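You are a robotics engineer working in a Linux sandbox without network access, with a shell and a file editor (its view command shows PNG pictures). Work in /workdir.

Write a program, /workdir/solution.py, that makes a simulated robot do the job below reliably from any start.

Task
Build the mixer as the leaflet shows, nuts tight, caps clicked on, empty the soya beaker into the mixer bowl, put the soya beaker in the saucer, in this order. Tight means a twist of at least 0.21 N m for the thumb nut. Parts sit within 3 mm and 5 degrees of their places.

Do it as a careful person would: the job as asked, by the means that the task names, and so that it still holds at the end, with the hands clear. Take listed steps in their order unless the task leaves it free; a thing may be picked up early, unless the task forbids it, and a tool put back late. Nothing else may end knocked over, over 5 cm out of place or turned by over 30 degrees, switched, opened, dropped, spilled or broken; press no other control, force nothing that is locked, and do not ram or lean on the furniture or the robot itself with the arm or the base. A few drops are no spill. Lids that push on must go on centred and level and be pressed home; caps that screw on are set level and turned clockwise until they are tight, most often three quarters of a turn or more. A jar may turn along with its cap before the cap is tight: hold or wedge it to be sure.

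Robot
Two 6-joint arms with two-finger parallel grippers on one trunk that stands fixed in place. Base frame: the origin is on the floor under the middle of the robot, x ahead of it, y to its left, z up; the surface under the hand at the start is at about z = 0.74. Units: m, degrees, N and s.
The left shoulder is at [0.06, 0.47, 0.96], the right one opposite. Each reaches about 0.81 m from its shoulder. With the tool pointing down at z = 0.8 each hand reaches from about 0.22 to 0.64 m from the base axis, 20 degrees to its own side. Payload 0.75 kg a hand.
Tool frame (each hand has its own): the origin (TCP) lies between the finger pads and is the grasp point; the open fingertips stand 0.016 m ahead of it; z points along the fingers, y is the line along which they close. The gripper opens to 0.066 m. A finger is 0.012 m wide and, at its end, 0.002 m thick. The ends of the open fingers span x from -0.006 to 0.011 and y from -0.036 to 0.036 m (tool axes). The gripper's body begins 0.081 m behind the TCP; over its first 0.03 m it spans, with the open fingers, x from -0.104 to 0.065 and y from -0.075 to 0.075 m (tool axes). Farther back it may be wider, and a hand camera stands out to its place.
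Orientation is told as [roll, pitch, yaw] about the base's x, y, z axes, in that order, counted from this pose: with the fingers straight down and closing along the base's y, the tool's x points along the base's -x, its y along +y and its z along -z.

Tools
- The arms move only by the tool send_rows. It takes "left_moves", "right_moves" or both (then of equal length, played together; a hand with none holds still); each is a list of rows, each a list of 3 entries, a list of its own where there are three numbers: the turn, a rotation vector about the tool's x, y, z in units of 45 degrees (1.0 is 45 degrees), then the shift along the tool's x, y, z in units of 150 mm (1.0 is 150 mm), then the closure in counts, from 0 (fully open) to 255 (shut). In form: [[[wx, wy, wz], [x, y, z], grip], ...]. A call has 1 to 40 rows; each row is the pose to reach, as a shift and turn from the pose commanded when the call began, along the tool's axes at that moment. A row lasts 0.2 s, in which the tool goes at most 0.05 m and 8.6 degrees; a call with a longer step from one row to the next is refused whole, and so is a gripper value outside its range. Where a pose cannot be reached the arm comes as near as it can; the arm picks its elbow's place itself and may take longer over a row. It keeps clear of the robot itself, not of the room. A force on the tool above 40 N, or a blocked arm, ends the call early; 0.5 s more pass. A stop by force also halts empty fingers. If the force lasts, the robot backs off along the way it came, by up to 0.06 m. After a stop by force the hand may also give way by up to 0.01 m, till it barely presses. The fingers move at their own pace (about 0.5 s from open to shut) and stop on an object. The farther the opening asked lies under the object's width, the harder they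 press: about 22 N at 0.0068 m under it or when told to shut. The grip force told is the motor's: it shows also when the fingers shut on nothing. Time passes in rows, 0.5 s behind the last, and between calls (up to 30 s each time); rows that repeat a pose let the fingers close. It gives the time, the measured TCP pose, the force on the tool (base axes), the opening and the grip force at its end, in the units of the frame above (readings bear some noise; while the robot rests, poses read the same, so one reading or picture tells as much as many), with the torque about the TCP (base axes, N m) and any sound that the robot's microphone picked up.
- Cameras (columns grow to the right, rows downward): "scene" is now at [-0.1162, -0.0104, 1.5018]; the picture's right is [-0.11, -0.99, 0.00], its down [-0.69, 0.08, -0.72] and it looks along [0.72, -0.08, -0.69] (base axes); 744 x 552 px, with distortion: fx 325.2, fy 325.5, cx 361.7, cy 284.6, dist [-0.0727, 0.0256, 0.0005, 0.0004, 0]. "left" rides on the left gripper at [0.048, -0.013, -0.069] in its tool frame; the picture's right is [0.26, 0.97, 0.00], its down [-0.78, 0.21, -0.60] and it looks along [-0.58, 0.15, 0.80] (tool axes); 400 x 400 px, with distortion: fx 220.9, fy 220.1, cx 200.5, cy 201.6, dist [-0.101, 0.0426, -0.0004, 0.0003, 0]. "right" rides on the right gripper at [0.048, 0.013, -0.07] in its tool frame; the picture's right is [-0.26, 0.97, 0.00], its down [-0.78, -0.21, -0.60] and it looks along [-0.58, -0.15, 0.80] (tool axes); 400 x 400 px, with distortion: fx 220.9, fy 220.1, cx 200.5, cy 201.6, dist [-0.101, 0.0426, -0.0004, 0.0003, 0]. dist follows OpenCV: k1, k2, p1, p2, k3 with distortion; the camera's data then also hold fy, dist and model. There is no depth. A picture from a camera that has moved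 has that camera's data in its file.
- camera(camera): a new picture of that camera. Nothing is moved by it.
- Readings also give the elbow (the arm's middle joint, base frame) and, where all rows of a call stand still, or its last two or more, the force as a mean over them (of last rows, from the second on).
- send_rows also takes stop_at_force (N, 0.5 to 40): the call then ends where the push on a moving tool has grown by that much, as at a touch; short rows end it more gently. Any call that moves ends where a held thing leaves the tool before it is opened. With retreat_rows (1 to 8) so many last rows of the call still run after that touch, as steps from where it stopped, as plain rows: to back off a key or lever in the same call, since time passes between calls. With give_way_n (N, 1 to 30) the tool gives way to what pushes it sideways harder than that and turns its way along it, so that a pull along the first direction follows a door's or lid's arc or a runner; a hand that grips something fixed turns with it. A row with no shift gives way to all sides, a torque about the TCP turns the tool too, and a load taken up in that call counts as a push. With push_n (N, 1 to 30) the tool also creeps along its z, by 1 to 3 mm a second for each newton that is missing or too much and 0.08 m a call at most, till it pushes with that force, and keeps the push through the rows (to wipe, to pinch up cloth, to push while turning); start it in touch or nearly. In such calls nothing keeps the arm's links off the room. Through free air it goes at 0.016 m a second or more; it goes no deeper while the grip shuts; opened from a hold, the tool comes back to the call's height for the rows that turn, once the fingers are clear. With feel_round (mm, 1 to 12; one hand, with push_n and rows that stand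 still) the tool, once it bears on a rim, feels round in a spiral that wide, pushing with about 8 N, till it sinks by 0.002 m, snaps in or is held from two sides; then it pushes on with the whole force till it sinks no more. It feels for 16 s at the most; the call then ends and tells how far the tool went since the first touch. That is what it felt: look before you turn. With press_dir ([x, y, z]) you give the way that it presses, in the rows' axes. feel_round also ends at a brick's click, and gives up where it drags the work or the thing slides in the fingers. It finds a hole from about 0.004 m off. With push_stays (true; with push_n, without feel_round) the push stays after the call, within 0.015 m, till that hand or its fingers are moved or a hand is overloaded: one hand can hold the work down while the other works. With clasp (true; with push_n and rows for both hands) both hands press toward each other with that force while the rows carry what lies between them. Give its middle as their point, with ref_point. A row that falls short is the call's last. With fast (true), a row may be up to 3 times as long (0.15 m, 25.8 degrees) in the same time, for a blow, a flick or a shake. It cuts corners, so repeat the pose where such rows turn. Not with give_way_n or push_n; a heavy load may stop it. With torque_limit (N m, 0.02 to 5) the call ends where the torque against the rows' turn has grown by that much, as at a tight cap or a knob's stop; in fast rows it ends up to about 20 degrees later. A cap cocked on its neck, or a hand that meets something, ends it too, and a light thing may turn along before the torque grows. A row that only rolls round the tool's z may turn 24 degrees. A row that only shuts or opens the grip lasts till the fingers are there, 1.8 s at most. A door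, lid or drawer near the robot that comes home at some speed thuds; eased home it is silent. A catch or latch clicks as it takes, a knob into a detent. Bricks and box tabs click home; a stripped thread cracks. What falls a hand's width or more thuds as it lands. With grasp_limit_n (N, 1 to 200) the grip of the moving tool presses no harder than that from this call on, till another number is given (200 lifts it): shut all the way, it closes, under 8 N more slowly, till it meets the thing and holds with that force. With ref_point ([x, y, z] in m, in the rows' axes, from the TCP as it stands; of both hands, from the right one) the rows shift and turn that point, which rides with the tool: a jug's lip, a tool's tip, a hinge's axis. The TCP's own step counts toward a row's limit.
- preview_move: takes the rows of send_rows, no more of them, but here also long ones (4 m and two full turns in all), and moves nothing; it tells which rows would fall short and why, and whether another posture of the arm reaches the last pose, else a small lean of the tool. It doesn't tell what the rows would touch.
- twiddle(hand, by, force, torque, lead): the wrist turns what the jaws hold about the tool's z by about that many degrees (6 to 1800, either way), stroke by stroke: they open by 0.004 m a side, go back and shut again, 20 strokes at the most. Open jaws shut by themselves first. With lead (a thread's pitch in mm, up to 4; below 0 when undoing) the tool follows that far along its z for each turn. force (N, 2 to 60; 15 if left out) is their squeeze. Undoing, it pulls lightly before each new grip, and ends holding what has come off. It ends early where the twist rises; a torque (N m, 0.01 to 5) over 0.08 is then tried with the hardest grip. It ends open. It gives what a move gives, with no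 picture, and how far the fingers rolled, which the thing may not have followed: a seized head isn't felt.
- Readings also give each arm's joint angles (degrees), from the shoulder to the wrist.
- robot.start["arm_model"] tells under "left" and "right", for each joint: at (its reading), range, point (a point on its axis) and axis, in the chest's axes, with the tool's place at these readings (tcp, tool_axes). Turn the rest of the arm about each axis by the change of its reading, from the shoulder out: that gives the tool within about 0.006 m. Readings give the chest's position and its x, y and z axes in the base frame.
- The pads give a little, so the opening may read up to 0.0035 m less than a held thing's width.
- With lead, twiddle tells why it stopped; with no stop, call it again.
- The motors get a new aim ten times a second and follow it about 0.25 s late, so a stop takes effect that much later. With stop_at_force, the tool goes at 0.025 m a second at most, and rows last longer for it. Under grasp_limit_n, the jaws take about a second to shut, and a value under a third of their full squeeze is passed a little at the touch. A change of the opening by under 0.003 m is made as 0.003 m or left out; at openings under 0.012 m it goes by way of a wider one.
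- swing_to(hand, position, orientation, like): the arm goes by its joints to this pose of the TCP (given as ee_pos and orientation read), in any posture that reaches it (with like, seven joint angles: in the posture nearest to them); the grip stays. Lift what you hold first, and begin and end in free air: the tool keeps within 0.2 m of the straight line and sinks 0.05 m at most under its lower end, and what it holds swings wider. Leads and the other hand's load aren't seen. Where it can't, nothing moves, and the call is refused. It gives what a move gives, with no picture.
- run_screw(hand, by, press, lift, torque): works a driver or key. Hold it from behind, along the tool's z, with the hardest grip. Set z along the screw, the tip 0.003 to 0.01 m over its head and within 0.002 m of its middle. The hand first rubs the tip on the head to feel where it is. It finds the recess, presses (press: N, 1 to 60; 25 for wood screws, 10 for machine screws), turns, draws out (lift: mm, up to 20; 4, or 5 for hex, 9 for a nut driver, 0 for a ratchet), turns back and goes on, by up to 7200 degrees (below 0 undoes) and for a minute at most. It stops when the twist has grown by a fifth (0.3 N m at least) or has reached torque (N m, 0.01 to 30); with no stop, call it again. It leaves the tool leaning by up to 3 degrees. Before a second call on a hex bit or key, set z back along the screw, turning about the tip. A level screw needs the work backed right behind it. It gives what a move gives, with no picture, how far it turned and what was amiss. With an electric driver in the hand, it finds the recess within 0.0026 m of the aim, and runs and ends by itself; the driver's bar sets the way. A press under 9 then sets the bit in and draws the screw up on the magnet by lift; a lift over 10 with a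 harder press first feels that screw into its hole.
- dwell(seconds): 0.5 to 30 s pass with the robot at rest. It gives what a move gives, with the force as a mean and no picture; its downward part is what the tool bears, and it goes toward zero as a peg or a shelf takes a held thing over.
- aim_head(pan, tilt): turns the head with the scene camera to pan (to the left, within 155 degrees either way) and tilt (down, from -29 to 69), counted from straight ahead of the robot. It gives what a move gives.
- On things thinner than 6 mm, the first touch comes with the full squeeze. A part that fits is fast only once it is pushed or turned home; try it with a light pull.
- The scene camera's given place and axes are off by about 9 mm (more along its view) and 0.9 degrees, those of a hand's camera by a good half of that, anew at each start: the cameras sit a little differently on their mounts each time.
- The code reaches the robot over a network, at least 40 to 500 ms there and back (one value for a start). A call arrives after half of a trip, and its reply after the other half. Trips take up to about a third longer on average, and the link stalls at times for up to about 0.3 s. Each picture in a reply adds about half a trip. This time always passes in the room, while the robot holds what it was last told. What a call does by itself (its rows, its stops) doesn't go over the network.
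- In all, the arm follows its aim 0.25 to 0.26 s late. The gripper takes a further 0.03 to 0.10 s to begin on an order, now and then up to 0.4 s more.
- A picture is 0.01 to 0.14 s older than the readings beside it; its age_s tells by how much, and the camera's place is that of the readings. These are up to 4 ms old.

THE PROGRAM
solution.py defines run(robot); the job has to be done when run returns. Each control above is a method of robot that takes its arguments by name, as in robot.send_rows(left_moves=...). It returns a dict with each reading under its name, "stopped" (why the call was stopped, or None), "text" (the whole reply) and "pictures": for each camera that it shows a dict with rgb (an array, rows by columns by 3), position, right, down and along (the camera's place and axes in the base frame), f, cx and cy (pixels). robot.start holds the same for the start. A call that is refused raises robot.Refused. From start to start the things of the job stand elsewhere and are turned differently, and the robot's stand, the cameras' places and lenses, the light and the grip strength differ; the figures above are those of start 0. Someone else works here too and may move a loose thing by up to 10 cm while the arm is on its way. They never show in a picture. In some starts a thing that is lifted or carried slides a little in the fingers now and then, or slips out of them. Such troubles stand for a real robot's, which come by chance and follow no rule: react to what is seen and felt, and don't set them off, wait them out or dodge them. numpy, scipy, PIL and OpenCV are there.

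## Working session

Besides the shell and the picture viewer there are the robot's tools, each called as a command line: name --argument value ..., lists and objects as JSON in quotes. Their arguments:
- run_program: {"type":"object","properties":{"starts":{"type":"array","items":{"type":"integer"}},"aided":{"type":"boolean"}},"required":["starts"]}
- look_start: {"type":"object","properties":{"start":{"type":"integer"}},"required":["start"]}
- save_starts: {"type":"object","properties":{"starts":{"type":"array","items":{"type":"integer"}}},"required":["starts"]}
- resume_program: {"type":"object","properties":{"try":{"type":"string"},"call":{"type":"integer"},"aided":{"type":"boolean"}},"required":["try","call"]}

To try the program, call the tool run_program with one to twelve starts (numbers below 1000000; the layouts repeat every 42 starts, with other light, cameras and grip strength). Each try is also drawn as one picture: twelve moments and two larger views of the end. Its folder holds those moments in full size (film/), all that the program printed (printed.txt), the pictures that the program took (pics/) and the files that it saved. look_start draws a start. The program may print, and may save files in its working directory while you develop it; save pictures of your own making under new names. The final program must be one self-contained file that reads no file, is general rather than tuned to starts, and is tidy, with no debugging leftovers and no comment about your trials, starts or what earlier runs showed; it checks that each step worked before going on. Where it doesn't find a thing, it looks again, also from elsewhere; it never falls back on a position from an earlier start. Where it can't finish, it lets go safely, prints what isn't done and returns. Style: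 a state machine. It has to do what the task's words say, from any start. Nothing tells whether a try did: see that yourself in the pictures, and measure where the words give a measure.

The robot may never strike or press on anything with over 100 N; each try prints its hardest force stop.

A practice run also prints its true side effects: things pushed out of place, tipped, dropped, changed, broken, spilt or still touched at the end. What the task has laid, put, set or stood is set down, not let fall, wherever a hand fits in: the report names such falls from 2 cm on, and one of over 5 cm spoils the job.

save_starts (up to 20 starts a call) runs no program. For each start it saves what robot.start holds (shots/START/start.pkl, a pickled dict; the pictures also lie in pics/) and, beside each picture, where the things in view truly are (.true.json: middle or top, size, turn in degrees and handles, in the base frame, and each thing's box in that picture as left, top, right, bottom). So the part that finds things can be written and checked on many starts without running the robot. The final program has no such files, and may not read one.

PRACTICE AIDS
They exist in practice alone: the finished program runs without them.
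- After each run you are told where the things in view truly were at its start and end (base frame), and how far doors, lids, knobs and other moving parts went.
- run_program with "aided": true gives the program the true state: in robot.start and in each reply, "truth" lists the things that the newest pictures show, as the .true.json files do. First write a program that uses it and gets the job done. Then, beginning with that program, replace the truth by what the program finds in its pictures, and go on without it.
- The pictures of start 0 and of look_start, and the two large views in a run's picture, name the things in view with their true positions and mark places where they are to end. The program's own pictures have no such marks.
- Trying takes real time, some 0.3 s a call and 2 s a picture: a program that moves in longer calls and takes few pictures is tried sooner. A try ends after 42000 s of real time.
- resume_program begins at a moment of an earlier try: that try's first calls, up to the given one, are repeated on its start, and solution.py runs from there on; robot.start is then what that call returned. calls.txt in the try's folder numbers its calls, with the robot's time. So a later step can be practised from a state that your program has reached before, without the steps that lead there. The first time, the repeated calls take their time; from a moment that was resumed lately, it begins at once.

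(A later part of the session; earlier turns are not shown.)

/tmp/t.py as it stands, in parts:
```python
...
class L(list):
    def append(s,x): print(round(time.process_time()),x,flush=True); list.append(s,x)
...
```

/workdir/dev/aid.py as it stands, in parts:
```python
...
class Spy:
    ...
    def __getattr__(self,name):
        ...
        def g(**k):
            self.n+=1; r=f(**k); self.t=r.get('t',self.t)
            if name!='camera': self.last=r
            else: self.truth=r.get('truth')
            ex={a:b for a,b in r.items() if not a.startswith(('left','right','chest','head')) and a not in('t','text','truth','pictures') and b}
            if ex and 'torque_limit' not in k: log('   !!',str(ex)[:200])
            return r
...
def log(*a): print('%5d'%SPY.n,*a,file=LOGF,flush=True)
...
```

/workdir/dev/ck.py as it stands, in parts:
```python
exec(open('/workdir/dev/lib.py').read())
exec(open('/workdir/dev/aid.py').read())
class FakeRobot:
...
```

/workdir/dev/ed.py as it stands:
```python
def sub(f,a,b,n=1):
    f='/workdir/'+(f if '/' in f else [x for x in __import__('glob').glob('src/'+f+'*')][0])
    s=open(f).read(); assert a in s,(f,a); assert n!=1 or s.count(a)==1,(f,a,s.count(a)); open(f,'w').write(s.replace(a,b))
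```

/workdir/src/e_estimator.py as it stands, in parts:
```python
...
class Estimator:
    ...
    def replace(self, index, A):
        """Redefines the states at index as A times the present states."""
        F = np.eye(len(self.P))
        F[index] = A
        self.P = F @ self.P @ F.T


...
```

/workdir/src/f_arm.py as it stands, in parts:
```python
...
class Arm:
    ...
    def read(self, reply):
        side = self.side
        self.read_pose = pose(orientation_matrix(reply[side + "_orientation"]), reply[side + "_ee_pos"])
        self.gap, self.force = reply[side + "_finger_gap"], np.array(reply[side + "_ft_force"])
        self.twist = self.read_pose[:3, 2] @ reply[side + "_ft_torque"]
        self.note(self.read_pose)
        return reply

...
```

View /workdir/runs/046_start7/film.png

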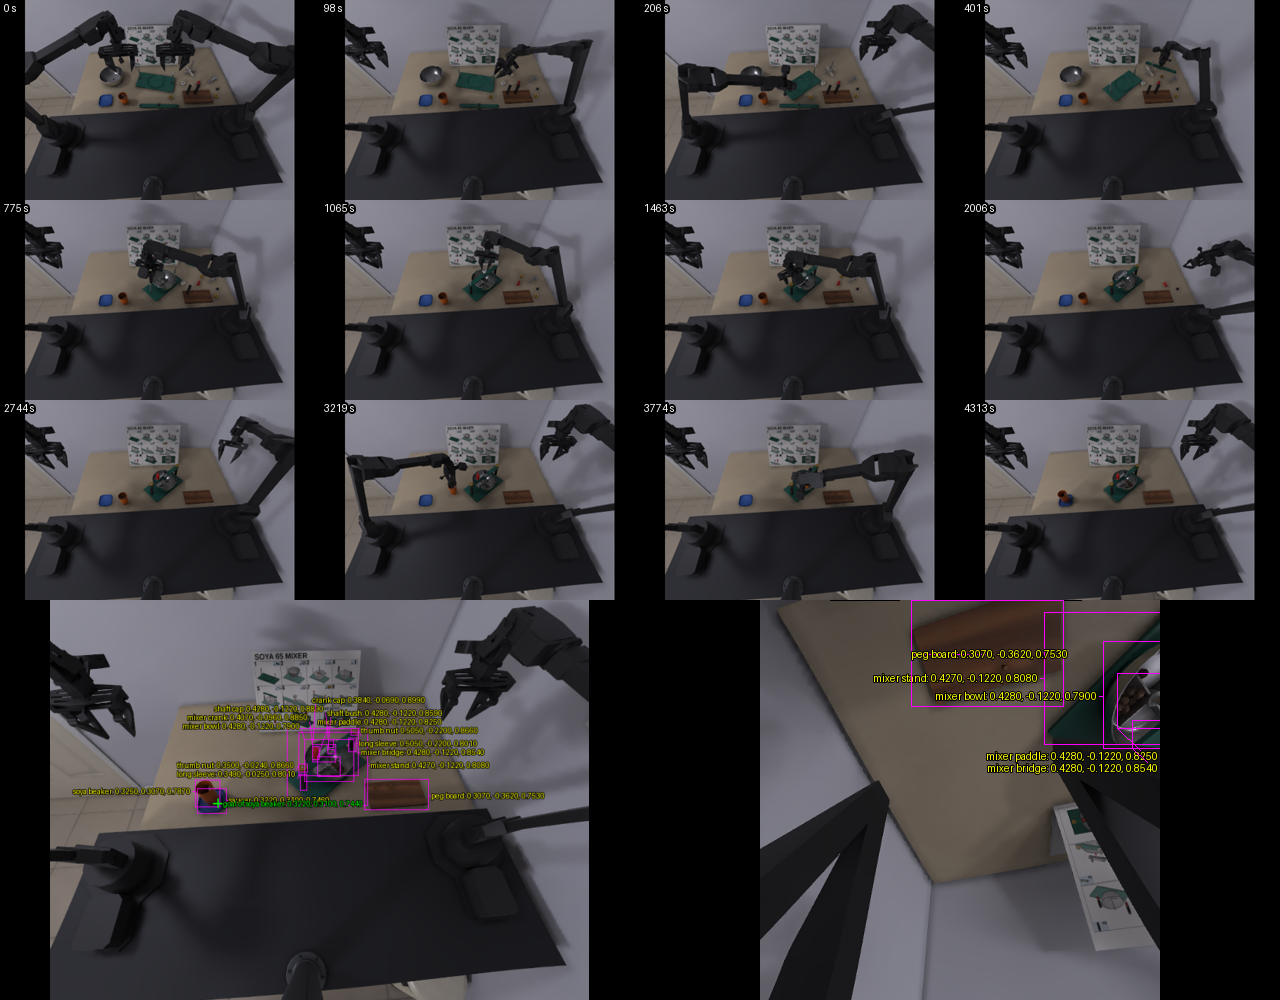

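```bash
cd /workdir && python - <<'EOF'
exec(open('dev/ed.py').read())
sub('dev/aid.py',"""not a.startswith(('left','right','chest','head'))""","""not a.startswith(('left','right','chest','head','stop'))""")
sub('dev/aid.py',"""            if ex and 'torque_limit' not in k: log('   !!',str(ex)[:200])""","""            if ex: log('   ++',str(ex)[:200])
            if r.get('stopped') and 'torque_limit' not in k: log('   !!',r['stopped'][11:90])""")
EOF
cat > lg.py <<'EOF'
"""lg.py run [from [to]] : compact log"""
import sys,re
L=open(f'runs/{sys.argv[1]}/dev.log').read().splitlines(); a=int(sys.argv[2]) if len(sys.argv)>2 else 0; b=int(sys.argv[3]) if len(sys.argv)>3 else 1e9
full=len(sys.argv)>4; out=[]; run=[]
def flush():
    global run
    if run:
        k=run[0][1]
        if k=='stroke': out.append(f'{run[0][0]}  strokes '+' '.join('/'.join(x[2].split()[2:5:2]) for x in run))
        elif k=='peck': out.append(f'{run[0][0]}  {len(run)} pecks, last '+run[-1][2].split('peck')[1])
        else: out.append(f'{run[0][0]}  {len(run)} {k}, last '+run[-1][2].split(k)[1])
    run=[]
for l in L:
    m=re.match(r'\s*(\d+)\s+(\S+)',l)
    if not m: out.append(l); continue
    n,k=int(m[1]),m[2]
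    if not a<=n<=b or "{'stops so far'" in l and l.count(':')==1: continue
    l=re.sub(r'\s+',' ',l).strip().replace('[ ','[').replace(' ]',']')
    if k in('stroke','peck','bear','rattle') and not full:
        if run and run[0][1]!=k: flush()
        run.append((n,k,l)); continue
    flush(); out.append(l[:150])
flush(); print('\n'.join(out))
EOF
python lg.py 046_start0 247 | grep -v "gap .* in hand"
```

```text
247 == walk_stand (fit the bowl) t 549
255  3 bear, last  [5.4 2.7 0.] at [526.7 47.1 798.8] read [-18.2 0.7 -6.3] gap 4.4
260 pull left 1.0 [25. 0.] [519.8 -69.1 96.6] want [531.8 -69.9 90.7] guess [530.4 -74.6 91.5]
264 == walk_stand (fit the bowl) t 588
272  7 bear, last  [-13.1 -14.2 0.] at [477.5 36.6 790.9] read [21.9 12.6 0.1] gap 4.3
279 !! {'stopped': 'stopped in row 4 (left hand): the arm was blocked; the commanded pose is now the measured one', 'stops so far': '7, the hardest at
279  1 bear, last  [-13.6 -15.7 0.] at [472.5 35.9 790.1] read [-10.1 5.3 -0.3] gap 4.3
282 pull left 1.0 [-155.9 -90.] [529.5 -66.5 92.1] want [455.5 -121.9 133.8] guess [505.7 -84.1 105.]
286 == walk_stand (fit the bowl) t 636
295  8 bear, last  [-3.8 -6.3 0.] at [381.8 -46.7 825.1] read [-4.2 22.8 -0.1] gap 2.7
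305 pull left 1.0 [-99. -99.] [502.6 -72.6 104.] want [463. -137.5 135.8] guess [465.1 -135.2 133.9]
309 == walk_stand (fit the bowl) t 686
309 == make_room (fit the bowl) t 686
314 make_out nut True 0.99 axis [-0. -0. 10.]
318 make_out crank cap True 0.99 axis [8.6 5.1 0.]
318 pick crank right cost 1.2 lean 0 w 7 [574.4 -427.2 756.8] -> [604.4 -435.3 740.]
337 == make_room (fit the bowl) t 755
337 == fetch (fit the bowl) t 755
337 pick bowl left cost 0.5 lean 0 w 2 [598.9 283.4 775.2] -> [450.1 -128.1 754.2]
351 == fit (fit the bowl) t 786
359  1 pecks, last  off [0. 0.] at [-1.4 3. -0.5]
364 let go at [-1.2 2.9 -2.9] seen True [1.7 -0.6 -1.8]
364 == check_seat (fit the bowl) t 813
370 == fetch (fit the paddle) t 830
370 pick paddle right cost 0.0 lean 0 w 12 [537.8 -349.2 806.6] -> [449.2 -128. 755.8]
381 == fit (fit the paddle) t 850
390  1 pecks, last  off [0. 0.] at [-2.7 -3.3 9.2]
395  2 rattle, last  2.2 [2.3 2.1 1.7]
405 let go at [3. 2.2 1.7] seen True [-0.5 -0.9 -0.4]
405 == check_seat (fit the paddle) t 907
409 == fetch (fit the sleeve) t 914
409 pick sleeve right cost 0.0 lean 0 w 20 [424.2 -340.6 795.7] -> [366.7 -36.9 754.5]
421 == fit (fit the sleeve) t 939
427  1 pecks, last  off [0. 0.] at [-0.5 -0.9 117.6]
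432  3 rattle, last  2.6 [-1. 0.3 -1.4]
449 let go at [-1.4 -0.6 1.4] seen True [0.8 -0.3 -0.6]
449 == check_seat (fit the sleeve) t 1010
453 == fetch (fit the sleeve) t 1019
453 pick sleeve right cost 0.0 lean 0 w 20 [408.8 -282.4 795.7] -> [535.7 -221.3 754.9]
466 == fit (fit the sleeve) t 1047
472  2 pecks, last  off [0. 0.] at [-1. -0.3 116.8]
482  1 rattle, last  105.1 [-1. 0.3 96.6]
492 let go at [-0.9 -0.3 0.4] seen True [0.2 0.5 0.2]
492 == check_seat (fit the sleeve) t 1105
496 == fetch (fit the bridge) t 1115
496 pick bridge right cost 0.3 lean 0 w 42 [586.1 -531.8 744.7] -> [451.9 -129.2 849.6]
507 == fit (fit the bridge) t 1136
514 look stand:False 0.49
517  3 pecks, last  off [1.2 0.] at [0.8 0.6 27.2]
529 look stand:False 0.49
533  4 pecks, last  off [-0.6 1.] at [-1.6 -0.2 19.8]
553  1 rattle, last  8.5 [-1.3 -0.2 1.3]
558 look stand:False 0.48
558 let go at [-1.3 0.2 -1.4] seen False [-0.3 0.4 -0.2]
558 == check_seat (fit the bridge) t 1244
562 == fetch (fit the bush) t 1252
566 make_out bush True 0.99 axis [-0. 0. 10.]
566 pick bush right cost 0.3 lean 0 w 30 [419.8 -549.1 749.9] -> [451.7 -129.8 849.2]
578 == fit (fit the bush) t 1285
584  1 pecks, last  off [0. 0.] at [-0.5 0.9 34.7]
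590  1 rattle, last  9.5 [0.9 1.9 3.3]
595 let go at [0.6 2.5 -0.4] seen True [0.8 -0.5 0.4]
595 == check_seat (fit the bush) t 1324
599 == fetch (fit the nut) t 1328
603 make_out nut True 0.94 axis [-0. -0. 10.]
603 pick nut right cost 0.7 lean 15 w 28 [661.8 -380.8 746.7] -> [367. -37.6 859.5]
617 == fit (fit the nut) t 1372
625  2 pecks, last  off [0. 0.] at [-1.2 -1. 12.8]
634 let go at [-1.4 -1.2 5.6] seen True [-0.1 -0.1 5.3]
634 == check_seat (fit the nut) t 1406
638 == tighten_nut (fit the nut) t 1414
648  strokes 295/-0.05 295/-0.05 294/-0.07 294/-0.04 294/-0.07 294/-0.05 295/-0.05 165/0.20 7/0.16 13/0.19
749 == fetch (fit the nut) t 1652
749 pick nut right cost 0.9 lean 30 w 28 [674.1 -238.4 747.] -> [536.5 -222.1 859.5]
764 == fit (fit the nut) t 1689
770  4 pecks, last  off [-1.2 0.] at [-2.7 -0.3 14.]
788 let go at [-2.1 -0.6 7.8] seen True [0.1 -0.6 7.]
788 == check_seat (fit the nut) t 1736
792 == tighten_nut (fit the nut) t 1744
804  strokes 295/-0.05 295/-0.02 294/-0.02 295/-0.03 294/-0.07 295/0.02 294/-0.03 57/0.04
882 look sleeve:False 0.29 nut:False 0.79
887  strokes 224/0.20
897 look nut:False 0.93
898 look nut:False 0.92
903  strokes 3/0.17
913 look nut:False 0.99
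913 == fetch (fit the crank) t 2011
913 pick crank right cost 0.2 lean 0 w 16 [567.7 -442.2 756.8] -> [449.9 -131.9 869.3]
926 == fit (fit the crank) t 2039
933  1 pecks, last  off [0. 0.] at [-1.3 -0.6 13.8]
941 let go at [0.1 -1.3 1.2] seen True [-0.1 0.2 -0.3]
941 == check_seat (fit the crank) t 2069
944 look crank:False 0.91
945 look crank:False 0.94
948 look nut:False 0.35
948 == fetch (fit the crank cap) t 2081
948 pick crank cap right cost 2.4 lean 15 w 21 [355.2 -359.6 758.7] -> [524. -341. 750.6]
969 == fetch (fit the crank cap) t 2126
974 make_out crank cap True 1.14 axis [0.1 -10. -0.]
974 pick crank cap right cost 1.8 lean 38 w 21 [527.4 -360.6 750.5] -> [492.7 -189.3 877.5]
980 look nut:False 0.74
985 == fit (fit the crank cap) t 2160
991  1 pecks, last  off [0. 0.] at [-0.3 -0.2 17.1]
997 let go at [0.7 1.1 8.5] seen True [-0.8 0.1 -0.4]
997 == check_seat (fit the crank cap) t 2186
1001 == press_cap (fit the crank cap) t 2195
1010  1 bear, last  [-0. -0. -6.] at [498.6 -191.4 912.1] read [-0.4 -0.4 12.3] gap 4.0
1011 !! {'heard': 'snap', 'stops so far': '7, the hardest at 40 N'}
1011  3 bear, last  [-0. -0. -18.] at [499.1 -191.3 910.8] read [12.6 7.1 36.2] gap 4.1
1014 !! {'stopped': 'stopped in row 3 (right hand): the force on the tool passed its limit at 42 N (the readings are from after the stop); the command
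1014  1 bear, last  [-0. -0. -22.] at [498.6 -191.2 911.4] read [-6.7 -4.1 -0.8] gap 4.0
1018 == fetch (fit the shaft cap) t 2226
1018 pick shaft cap right cost 0.3 lean 0 w 18 [489.8 -506.4 747.8] -> [450.7 -136.1 880.8]
1030 == fit (fit the shaft cap) t 2250
1039  4 pecks, last  off [-1.2 0.] at [-2.7 0.5 6.4]
1059 let go at [-3.7 0.4 4.1] seen True [-1.4 0.9 1.3]
1059 == check_seat (fit the shaft cap) t 2307
1063 == press_cap (fit the shaft cap) t 2314
1073 !! {'heard': 'snap', 'stops so far': '8, the hardest at 42 N'}
1073  4 bear, last  [-0. -0. -18.] at [449.6 -134.1 897.6] read [3.2 3. 30.9] gap 4.5
1077 !! {'stopped': 'stopped in row 4 (right hand): the force on the tool passed its limit at 40 N (the readings are from after the stop); the command
1077  1 bear, last  [-0. -0. -22.] at [449.7 -133.7 898.1] read [-5.1 -5.6 -0.9] gap 4.4
1081 look shaft cap:False 0.99
1081 SETBACK the shaft cap did not click press_cap
1081 == recover (fit the shaft cap) t 2347
1084 == press_cap (fit the shaft cap) t 2352
1088 look shaft cap:False 0.94
1089 look shaft cap:False 0.95
1089 SETBACK the shaft cap does not show on its pin press_cap/press
1089 == recover (fit the shaft cap) t 2358
1092 == press_cap (fit the shaft cap) t 2364
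1096 look shaft cap:False 1.00
1097 look shaft cap:False 0.99
1097 SETBACK the shaft cap does not show on its pin press_cap/press
1097 == recover (fit the shaft cap) t 2370
1100 == press_cap (fit the shaft cap) t 2376
1104 look shaft cap:False 0.91
1105 look shaft cap:False 0.94
1105 SETBACK the shaft cap does not show on its pin press_cap/press
1105 == recover (fit the shaft cap) t 2382
1108 == press_cap (fit the shaft cap) t 2387
1112 look shaft cap:False 0.92
1113 look shaft cap:False 0.93
1113 SETBACK the shaft cap does not show on its pin press_cap/press
1113 == recover (fit the shaft cap) t 2393
1116 == press_cap (fit the shaft cap) t 2399
1120 look shaft cap:False 0.94
1121 look shaft cap:False 0.99
1121 SETBACK the shaft cap does not show on its pin press_cap/press
1121 == give_up (fit the shaft cap) t 2404
1122 stand [448.8 -132.9 130.6] t 2411 setbacks 6
```

```bash
cd /workdir && ls && wc -l src/*
```

```text
dev
dry.sh
lg.py
m.py
mont.py
old
pics
plot.py
reach.py
runs
shots
solution.py
src
start0
stats.py
t1.py
t10.py
t11.py
t12.py
t13.py
t14.py
t15.py
t16.py
t17.py
t18.py
t19.py
t2.py
t20.py
t21.py
t22.py
t23.py
t24.py
t25.py
t26.py
t27.py
t28.py
t29.py
t3.py
t30.py
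t31.py
t32.py
t33.py
t34.py
t35.py
t36.py
t37.py
t38.py
t39.py
t4.py
t40.py
t41.py
t5.py
t6.py
t7.py
t8.py
t9.py
tab.py
v
   116 src/a_geom.py
   175 src/b_shape.py
   237 src/c_picture.py
   182 src/d_parts.py
    86 src/e_estimator.py
   297 src/f_arm.py
   179 src/g_sight.py
    82 src/h_world.py
   184 src/h_x_find.py
   259 src/i_hand.py
   225 src/j_carry.py
   224 src/k_seat.py
   153 src/l_walk.py
    92 src/m_pour.py
   383 src/z_job.py
  2874 total
```

```bash
cd /workdir && cat src/z_job.py
```

```text
# ---------------------------------------------------------------------------
# The job, as a state machine
# ---------------------------------------------------------------------------

# The leaflet's steps: the part, its parent, and in mm its x and z on that and its Seat's three heights.
LEAFLET = [
    ("bowl", "stand", 0, 14, 6, 6, 1.5),
    ("paddle", "bowl", 0, 4, 16, 16, 1.5),
    ("sleeve", "stand", POST_X, 14, 123, 123, 1.5),
    ("sleeve", "stand", -POST_X, 14, 123, 123, 1.5),
    ("bridge", "stand", 0, 109, 28, 44, 1.5),
    ("bush", "bridge", 0, 0, 42, 42, 1.5),
    ("nut", "stand", POST_X, 119, 18, 18, 9),
    ("nut", "stand", -POST_X, 119, 18, 18, 9),
    ("crank", "paddle", 0, 111, 22, 22, 1.5),
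    ("crank cap", "crank", CRANK_PIN_X, 12, 22, 22, 9),
    ("shaft cap", "paddle", 0, 122, 11, 11, 7),
]
SURVEY = {"left": [(0.34, 0.28), (0.58, 0.28), (0.52, 0.04), (0.34, 0.06)],
          "right": [(0.34, -0.52), (0.6, -0.5), (0.62, -0.27), (0.58, -0.05), (0.34, -0.04), (0.36, -0.27)]}
MOST_SETBACKS = 14
MOST_SEARCHES = 4


class Step:
    """One part to fit, and how far that has got."""

    def __init__(self, world, name, parent, x, z, *heights):
        self.name, self.thing, self.seated, self.done = name, None, False, False
        self.seat = Seat(world[parent], pose(p=(x * MM, 0, z * MM)), *np.array(heights) * MM)

    @property
    def miss(self):
        return (self.thing.local - self.seat.local)[:3, 3]

    def undo(self):
        self.thing, self.seated, self.done = None, False, False


class Job:
    """Each state is a method that returns the next one."""

    def __init__(self, robot):
        self.robot, self.world = robot, World()
        self.hands = self.left, self.right = [Hand(robot, self.world, side) for side in ("left", "right")]
        self.left.other, self.right.other = self.right, self.left
        self.stand, self.beaker, self.saucer = (self.world[name] for name in ("stand", "beaker", "saucer"))
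        self.steps = [Step(self.world, *entry) for entry in LEAFLET]
        self.building_place, self.plan = None, None
        self.stand_placed = self.room_made = self.emptied = self.beaker_placed = self.inspected = False
        self.setbacks, self.surveys, self.searches, self.stagings = Counter(), 0, Counter(), Counter()

    def run(self):
        state = self.wake
        while state:
            try:
                state = state()
            except (Setback, self.robot.Refused) as setback:
                print("Setback:", setback)
                self.setbacks[self.left_to_do()[:1]] += 1
                state = self.recover if self.setbacks[self.left_to_do()[:1]] < MOST_SETBACKS else self.give_up

    # What is known

    @property
    def step(self):
        return next((step for step in self.steps if not step.done), None)

    @property
    def lost(self):
        return [thing for thing in self.world.things if thing.loose and (not thing.known or thing.missed > 1)
                and self.searches[thing] < MOST_SEARCHES]

    def left_to_do(self):
        return tuple(["fit the " + step.name for step in self.steps if not step.done] +
                     ["empty the beaker"] * (not self.emptied) + ["put the beaker in the saucer"] * (not self.beaker_placed))

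    def nearest_hand(self, point):
        return self.left if point[1] > 0.04 else self.right

    def destination(self, thing):
        """Where a thing is to go once the stand is at the building place."""
        step = next((step for step in self.steps if step.name == thing.name and not step.thing), None)
        if thing is self.stand:
            return self.building_place
        if thing is self.beaker:
            return raised(self.saucer.pose, 3 * MM)
        return self.destination(step.seat.parent) @ step.seat.local if step else thing.pose

    def targets(self, step):
        """The poses that will do for a step's part. The crank is to lie along the bridge."""
        seated = step.seat.parent.pose @ step.seat.local
        if step.name != "crank":
            return KINDS[step.name].alike(seated)
        return [T for T in KINDS["paddle"].alike(seated) if abs(T[:3, 0] @ self.stand.pose[:3, 0]) > 0.7]

    # States

    def wake(self):
        for hand in self.hands:
            hand.wake()
        return self.survey

    def choose(self):
        step = self.step
        if self.lost:
            return self.seek
        if not all(thing.known for thing in self.world.things if thing.name not in ("board", "leaflet")
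                   if thing.name in (step and step.name, "stand") or not step):
            return self.give_up
        if not self.stand_placed:
            return self.walk_stand
        if not self.room_made:
            return self.make_room
        if step:
            return self.fetch if not step.seated else self.tighten_nut if step.name == "nut" else self.press_cap
        if not self.emptied:
            return self.empty_beaker
        return self.place_beaker if not self.beaker_placed else self.inspect if not self.inspected else self.finish

    def survey(self):
        """Looks over the whole table, from other places each time, and finds what isn't known."""
        views, shift = [], rot_z(2.4 * self.surveys)[:, 0] * 0.05 * bool(self.surveys)
        self.surveys += 1
        for hand in sorted(self.hands, key=lambda hand: hand.parked):
            for xy in SURVEY[hand.side]:
                with contextlib.suppress(NoViewpoint):
                    views.append(hand.peer(np.r_[xy, TABLE_Z] + shift, 0.36, unit(6 * shift - UP), high=True))
        for thing in self.lost:
            if thing.name == "bowl" and self.surveys == 1:
                measure_table(self.world, views)
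            self.searches[thing] = 0 if find(thing, views) else self.searches[thing] + 1
        return self.choose

    def seek(self):
        """Looks for a lost thing round about where it was; after that, everywhere."""
        thing = self.lost[0]
        if self.searches[thing]:
            return self.survey
        self.searches[thing], thing.known, views = 1, False, []
        point = np.r_[thing.middle[:2], TABLE_Z]
        for offset in ((0, 0, 0), (-0.05, 0.06, 0), (-0.05, -0.06, 0)):
            with contextlib.suppress(NoViewpoint):
                views.append(self.nearest_hand(point).peer(point + offset, 0.32, high=True))
        if views and find(thing, views, 0.65):
            self.searches[thing] = 0
        return self.choose

    def walk_stand(self):
        """Clears the stand's way and drags it on by one pull, till it stands well for the work."""
        self.building_place = self.stand.pose
        self.world.reserved = [(MIXER, self.building_place)]
        self.stagings[self.stand] += 1
        for _, drags, in_the_way in plan_walks(self.hands, self.stand):
            if not drags or self.stagings[self.stand] > 25:
                self.stand_placed = True
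                return self.choose
            pulling = plan_pull(self.hands, self.stand, drags[0], *in_the_way)
            if pulling:
                break
        else:
            raise Setback("the stand can't be drawn nearer")
        self.building_place = pose_at(drags[-1].places[-1])
        self.world.reserved = [(MIXER, self.building_place)] + [
            (self.stand.shape, pose_at(place)) for drag in drags for place in drag.places[::2]]
        if in_the_way:
            self.stage_any(in_the_way)
        else:
            hand, grasp = pulling
            pull(hand, self.stand, drags[0], grasp)
            hand.look(self.stand)
            hand.peer(self.stand.middle, 0.3, wanted=[self.stand])
        return self.choose

    def make_room(self):
        """Moves away the parts that the finished mixer would put out of reach."""
        for thing in self.world.standing():
            near = plate_distances(place_of(self.stand.pose), thing.middle[None, :2])[0] < 0.14 + thing.shape.radius
            if near and thing.kind.pinches and thing.name not in ("bowl", "paddle") and self.stagings[thing] < 2:
                self.examine(thing)
                if not plan_carry(self.hands, thing, thing.pose, thing.kind.alike(self.destination(thing)), LIFT, foresee=True):
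                    with contextlib.suppress(NoWay):
                        self.stage_any([thing])
                        return self.choose
        self.room_made = True
        return self.choose

    def fetch(self):
        """Picks up the next part, or first moves it to where that is easier."""
        step, plans = self.step, []
        things = [step.thing] if step.thing else [thing for thing in self.world.all(step.name) if thing.loose]
        thing = min(things, key=lambda thing: (self.stagings[thing], norm(thing.middle - self.right.shoulder)))
        self.examine(thing)
        targets, rise = self.targets(step), step.seat.rise + 0.02
        plan = plan_carry(self.hands, thing, thing.pose, targets, rise)
        if thing.loose and (not plan or plan.cost > 6 and self.stagings[thing] < 2):
            staging = plan_staging(self.hands, thing, self.right, targets, rise)
            if staging and (not plan or staging.cost + 2.5 < plan.cost):
                self.stage(thing, staging)
                return self.choose
        if not plan:
            self.clear_round(thing)
            return self.choose
        self.plan, step.thing = plan, None
        (pick_up if thing.loose else take_hold)(thing, plan)
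        return self.fit

    def fit(self):
        """Brings the held part down to its seat and lets it go there."""
        step, hand = self.step, self.plan.hand
        fitting = Fitting(hand, step.seat, self.plan)
        if not fitting.engaged:
            fitting.approach()
            if not fitting.find_way_in(step.seat.entry):
                raise Setback("the %s does not find its way in" % step.name)
        fitting.work_down()
        if step.name == "crank":
            fitting.turn_along(self.stand)
        step.thing = hand.held
        fitting.let_go()
        return self.check_seat

    def check_seat(self):
        """Makes sure by eye that the part sits where it belongs."""
        step = self.step
        if not self.shows(step.thing):
            step.thing.attach(self.world.estimator)
            step.thing.known = False
            step.undo()
            raise Setback("the %s does not show in its place" % step.name)
        if step.miss[2] > step.seat.proud + 1.5 * MM or norm(step.miss[:2]) > 4 * MM:
            raise Setback("the %s is not home" % step.name)
        step.seated, step.done = True, step.seat.proud < 3 * MM
        return self.choose

    def tighten_nut(self):
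        step = self.step
        step.seated = step.done = tighten(self.right, step.thing, step.seat)
        if not step.done:
            raise Setback("the nut did not get tight")
        return self.choose

    def press_cap(self):
        step = self.step
        step.done = press(self.right, step.thing) or step.miss[2] < 0.7 * MM
        if not step.done:
            raise Setback("the %s did not click" % step.name)
        return self.choose

    def empty_beaker(self):
        """Pours with whichever hand can; hands the beaker over to the right one by way of the table if need be."""
        beaker, self.beaker_placed = self.beaker, False
        starts = {hand: pouring_starts(hand, beaker, self.stand) for hand in self.hands}
        plans = [plan_carry([hand], beaker, beaker.pose, start[0], 0.0, start[1]) for hand, start in starts.items() if start]
        plan = min(filter(None, plans), key=first, default=None)
        if not plan:
            start = starts[self.right]
            self.stage(beaker, start and plan_staging(self.hands, beaker, self.right, start[0], 0.0, start[1]))
            return self.choose
        origin = beaker.pose
        pick_up(beaker, plan)
        pour(plan.hand, self.stand)
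        self.emptied = True
        if plan.hand is self.right:
            set_down(plan.hand, origin, (origin @ plan.grasp.held)[:3, :3])
        return self.place_beaker

    def place_beaker(self):
        """Stands the beaker in the saucer, and looks into it."""
        beaker, hand = self.beaker, self.left
        targets = beaker.kind.alike(raised(self.saucer.pose, 3 * MM))
        if not beaker.held:
            plan = plan_carry([hand], beaker, beaker.pose, targets, LIFT)
            if not plan:
                self.stage(beaker, plan_staging(self.hands, beaker, hand, targets, LIFT))
                return self.choose
            pick_up(beaker, plan)
        set_down(hand, *easiest_target(hand, targets, self.saucer), self.saucer)
        view = hand.peer(apply(beaker.pose, UP * 0.085), 0.17, wanted=[beaker, self.saucer])
        if beaker.missed or norm((beaker.pose - self.saucer.pose)[:2, 3]) > 0.015:
            raise Setback("the beaker does not stand in the saucer")
        self.beaker_placed, self.emptied = True, not shows_beans(view, beaker)
        if not self.emptied:
            raise Setback("there are still beans in the beaker")
        return self.choose

    def inspect(self):
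        """A last look at the whole mixer."""
        self.inspected = True
        for step in self.steps:
            if not self.shows(step.thing) or norm(step.miss) > 3 * MM:
                print("In doubt: the %s may not sit as it should" % step.name)
        return self.choose

    def recover(self):
        """Gets the hands free and empty again."""
        for hand in self.hands:
            if not hand.parked:
                hand.relax()
                if hand.held:
                    self.unload(hand)
                else:
                    hand.set_grip(max(hand.gap, 0.02), 2)
                    hand.withdraw()
        return self.choose

    def give_up(self):
        for hand in self.hands:
            with contextlib.suppress(Setback, self.robot.Refused):
                if hand.held:
                    self.unload(hand)
        return self.finish()

    def finish(self):
        for hand in self.hands:
            with contextlib.suppress(Setback, self.robot.Refused):
                hand.park()
        print("Not done: " + ", ".join(self.left_to_do()) if self.left_to_do() else "The job is done.")

    # Actions that several states share

    def examine(self, thing):
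        """Looks from close by at a thing that may have toppled, from above and toward one of its ends."""
        if thing.kind.topples and thing.loose and not thing.examined and (thing.name != "sleeve" or thing.pose[2, 2] < 0.9):
            hand = self.nearest_hand(thing.middle)
            outward = unit((thing.middle - hand.shoulder) * [1, 1, 0])
            axis = thing.pose[:3, 2] * np.sign(thing.pose[:3, 2] @ outward) if abs(thing.pose[2, 2]) < 0.5 else outward
            thing.known = False
            views = [hand.peer(thing.middle, 0.135 + thing.shape.radius, sight) for sight in (-UP, unit(axis - UP))]
            if not make_out(thing, views):
                raise Setback("the %s is not where it was seen" % thing.name)

    def shows(self, thing):
        """Looks at a part on the mixer from up to three sides. True as soon as it shows."""
        hand = self.nearest_hand(thing.middle)
        outward = unit((thing.middle - hand.shoulder) * [1, 1, 0])
        for turn in (0, 50, -50):
            with contextlib.suppress(NoViewpoint):
                hand.peer(thing.middle, 0.14 + thing.shape.radius, unit(rot_z(turn * DEG) @ outward - 0.8 * UP))
                if hand.look(thing.parent, thing) or hand.seen[thing]:
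                    return True
        return False

    def stage(self, thing, plan):
        self.stagings[thing] += 1
        if not plan or self.stagings[thing] > 8:
            raise NoWay("there is no handier place for the %s" % thing.name)
        pick_up(thing, plan)
        set_down(plan.hand, plan.target, (plan.target @ plan.grasp.held)[:3, :3])

    def stage_any(self, things):
        """Moves the first of the things that can be taken to a handier place."""
        for thing in things:
            self.examine(thing)
            finisher = self.left if thing.name in ("bowl", "beaker") else self.right
            plan = plan_staging(self.hands, thing, finisher, thing.kind.alike(self.destination(thing)), LIFT)
            if plan:
                return self.stage(thing, plan)
        raise NoWay("the %s can't be moved" % things[0].name)

    def clear_round(self, thing):
        """Moves a neighbour away from a thing that the fingers can't get at."""
        back = inv(thing.pose)
        gaps = {other: thing.shape.distance(apply(back @ other.pose, other.shape.cloud), 0.15)
                for other in self.world.standing(thing) if other.loose and other.kind.pinches}
        near = sorted((other for other in gaps if gaps[other] < 0.15), key=lambda other: gaps[other] + 0.03 * self.stagings[other])
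        if not near:
            raise NoWay("the %s can't be taken" % thing.name)
        self.world.reserved.append((thing.shape, thing.pose))
        self.stage_any(near)

    def unload(self, hand):
        """Lifts what a hand holds clear of the mixer and sets it on the table."""
        thing = hand.held
        over_mixer = plate_distances(place_of(self.stand.pose), thing.middle[None, :2])[0] == 0
        hand.lift(max(TABLE_Z + 0.16 - thing.pose[2, 3], 0.01) if over_mixer else 0.02)
        hand.check()
        hand.look(thing)
        put_aside(hand)


def run(robot):
    Job(robot).run()
```

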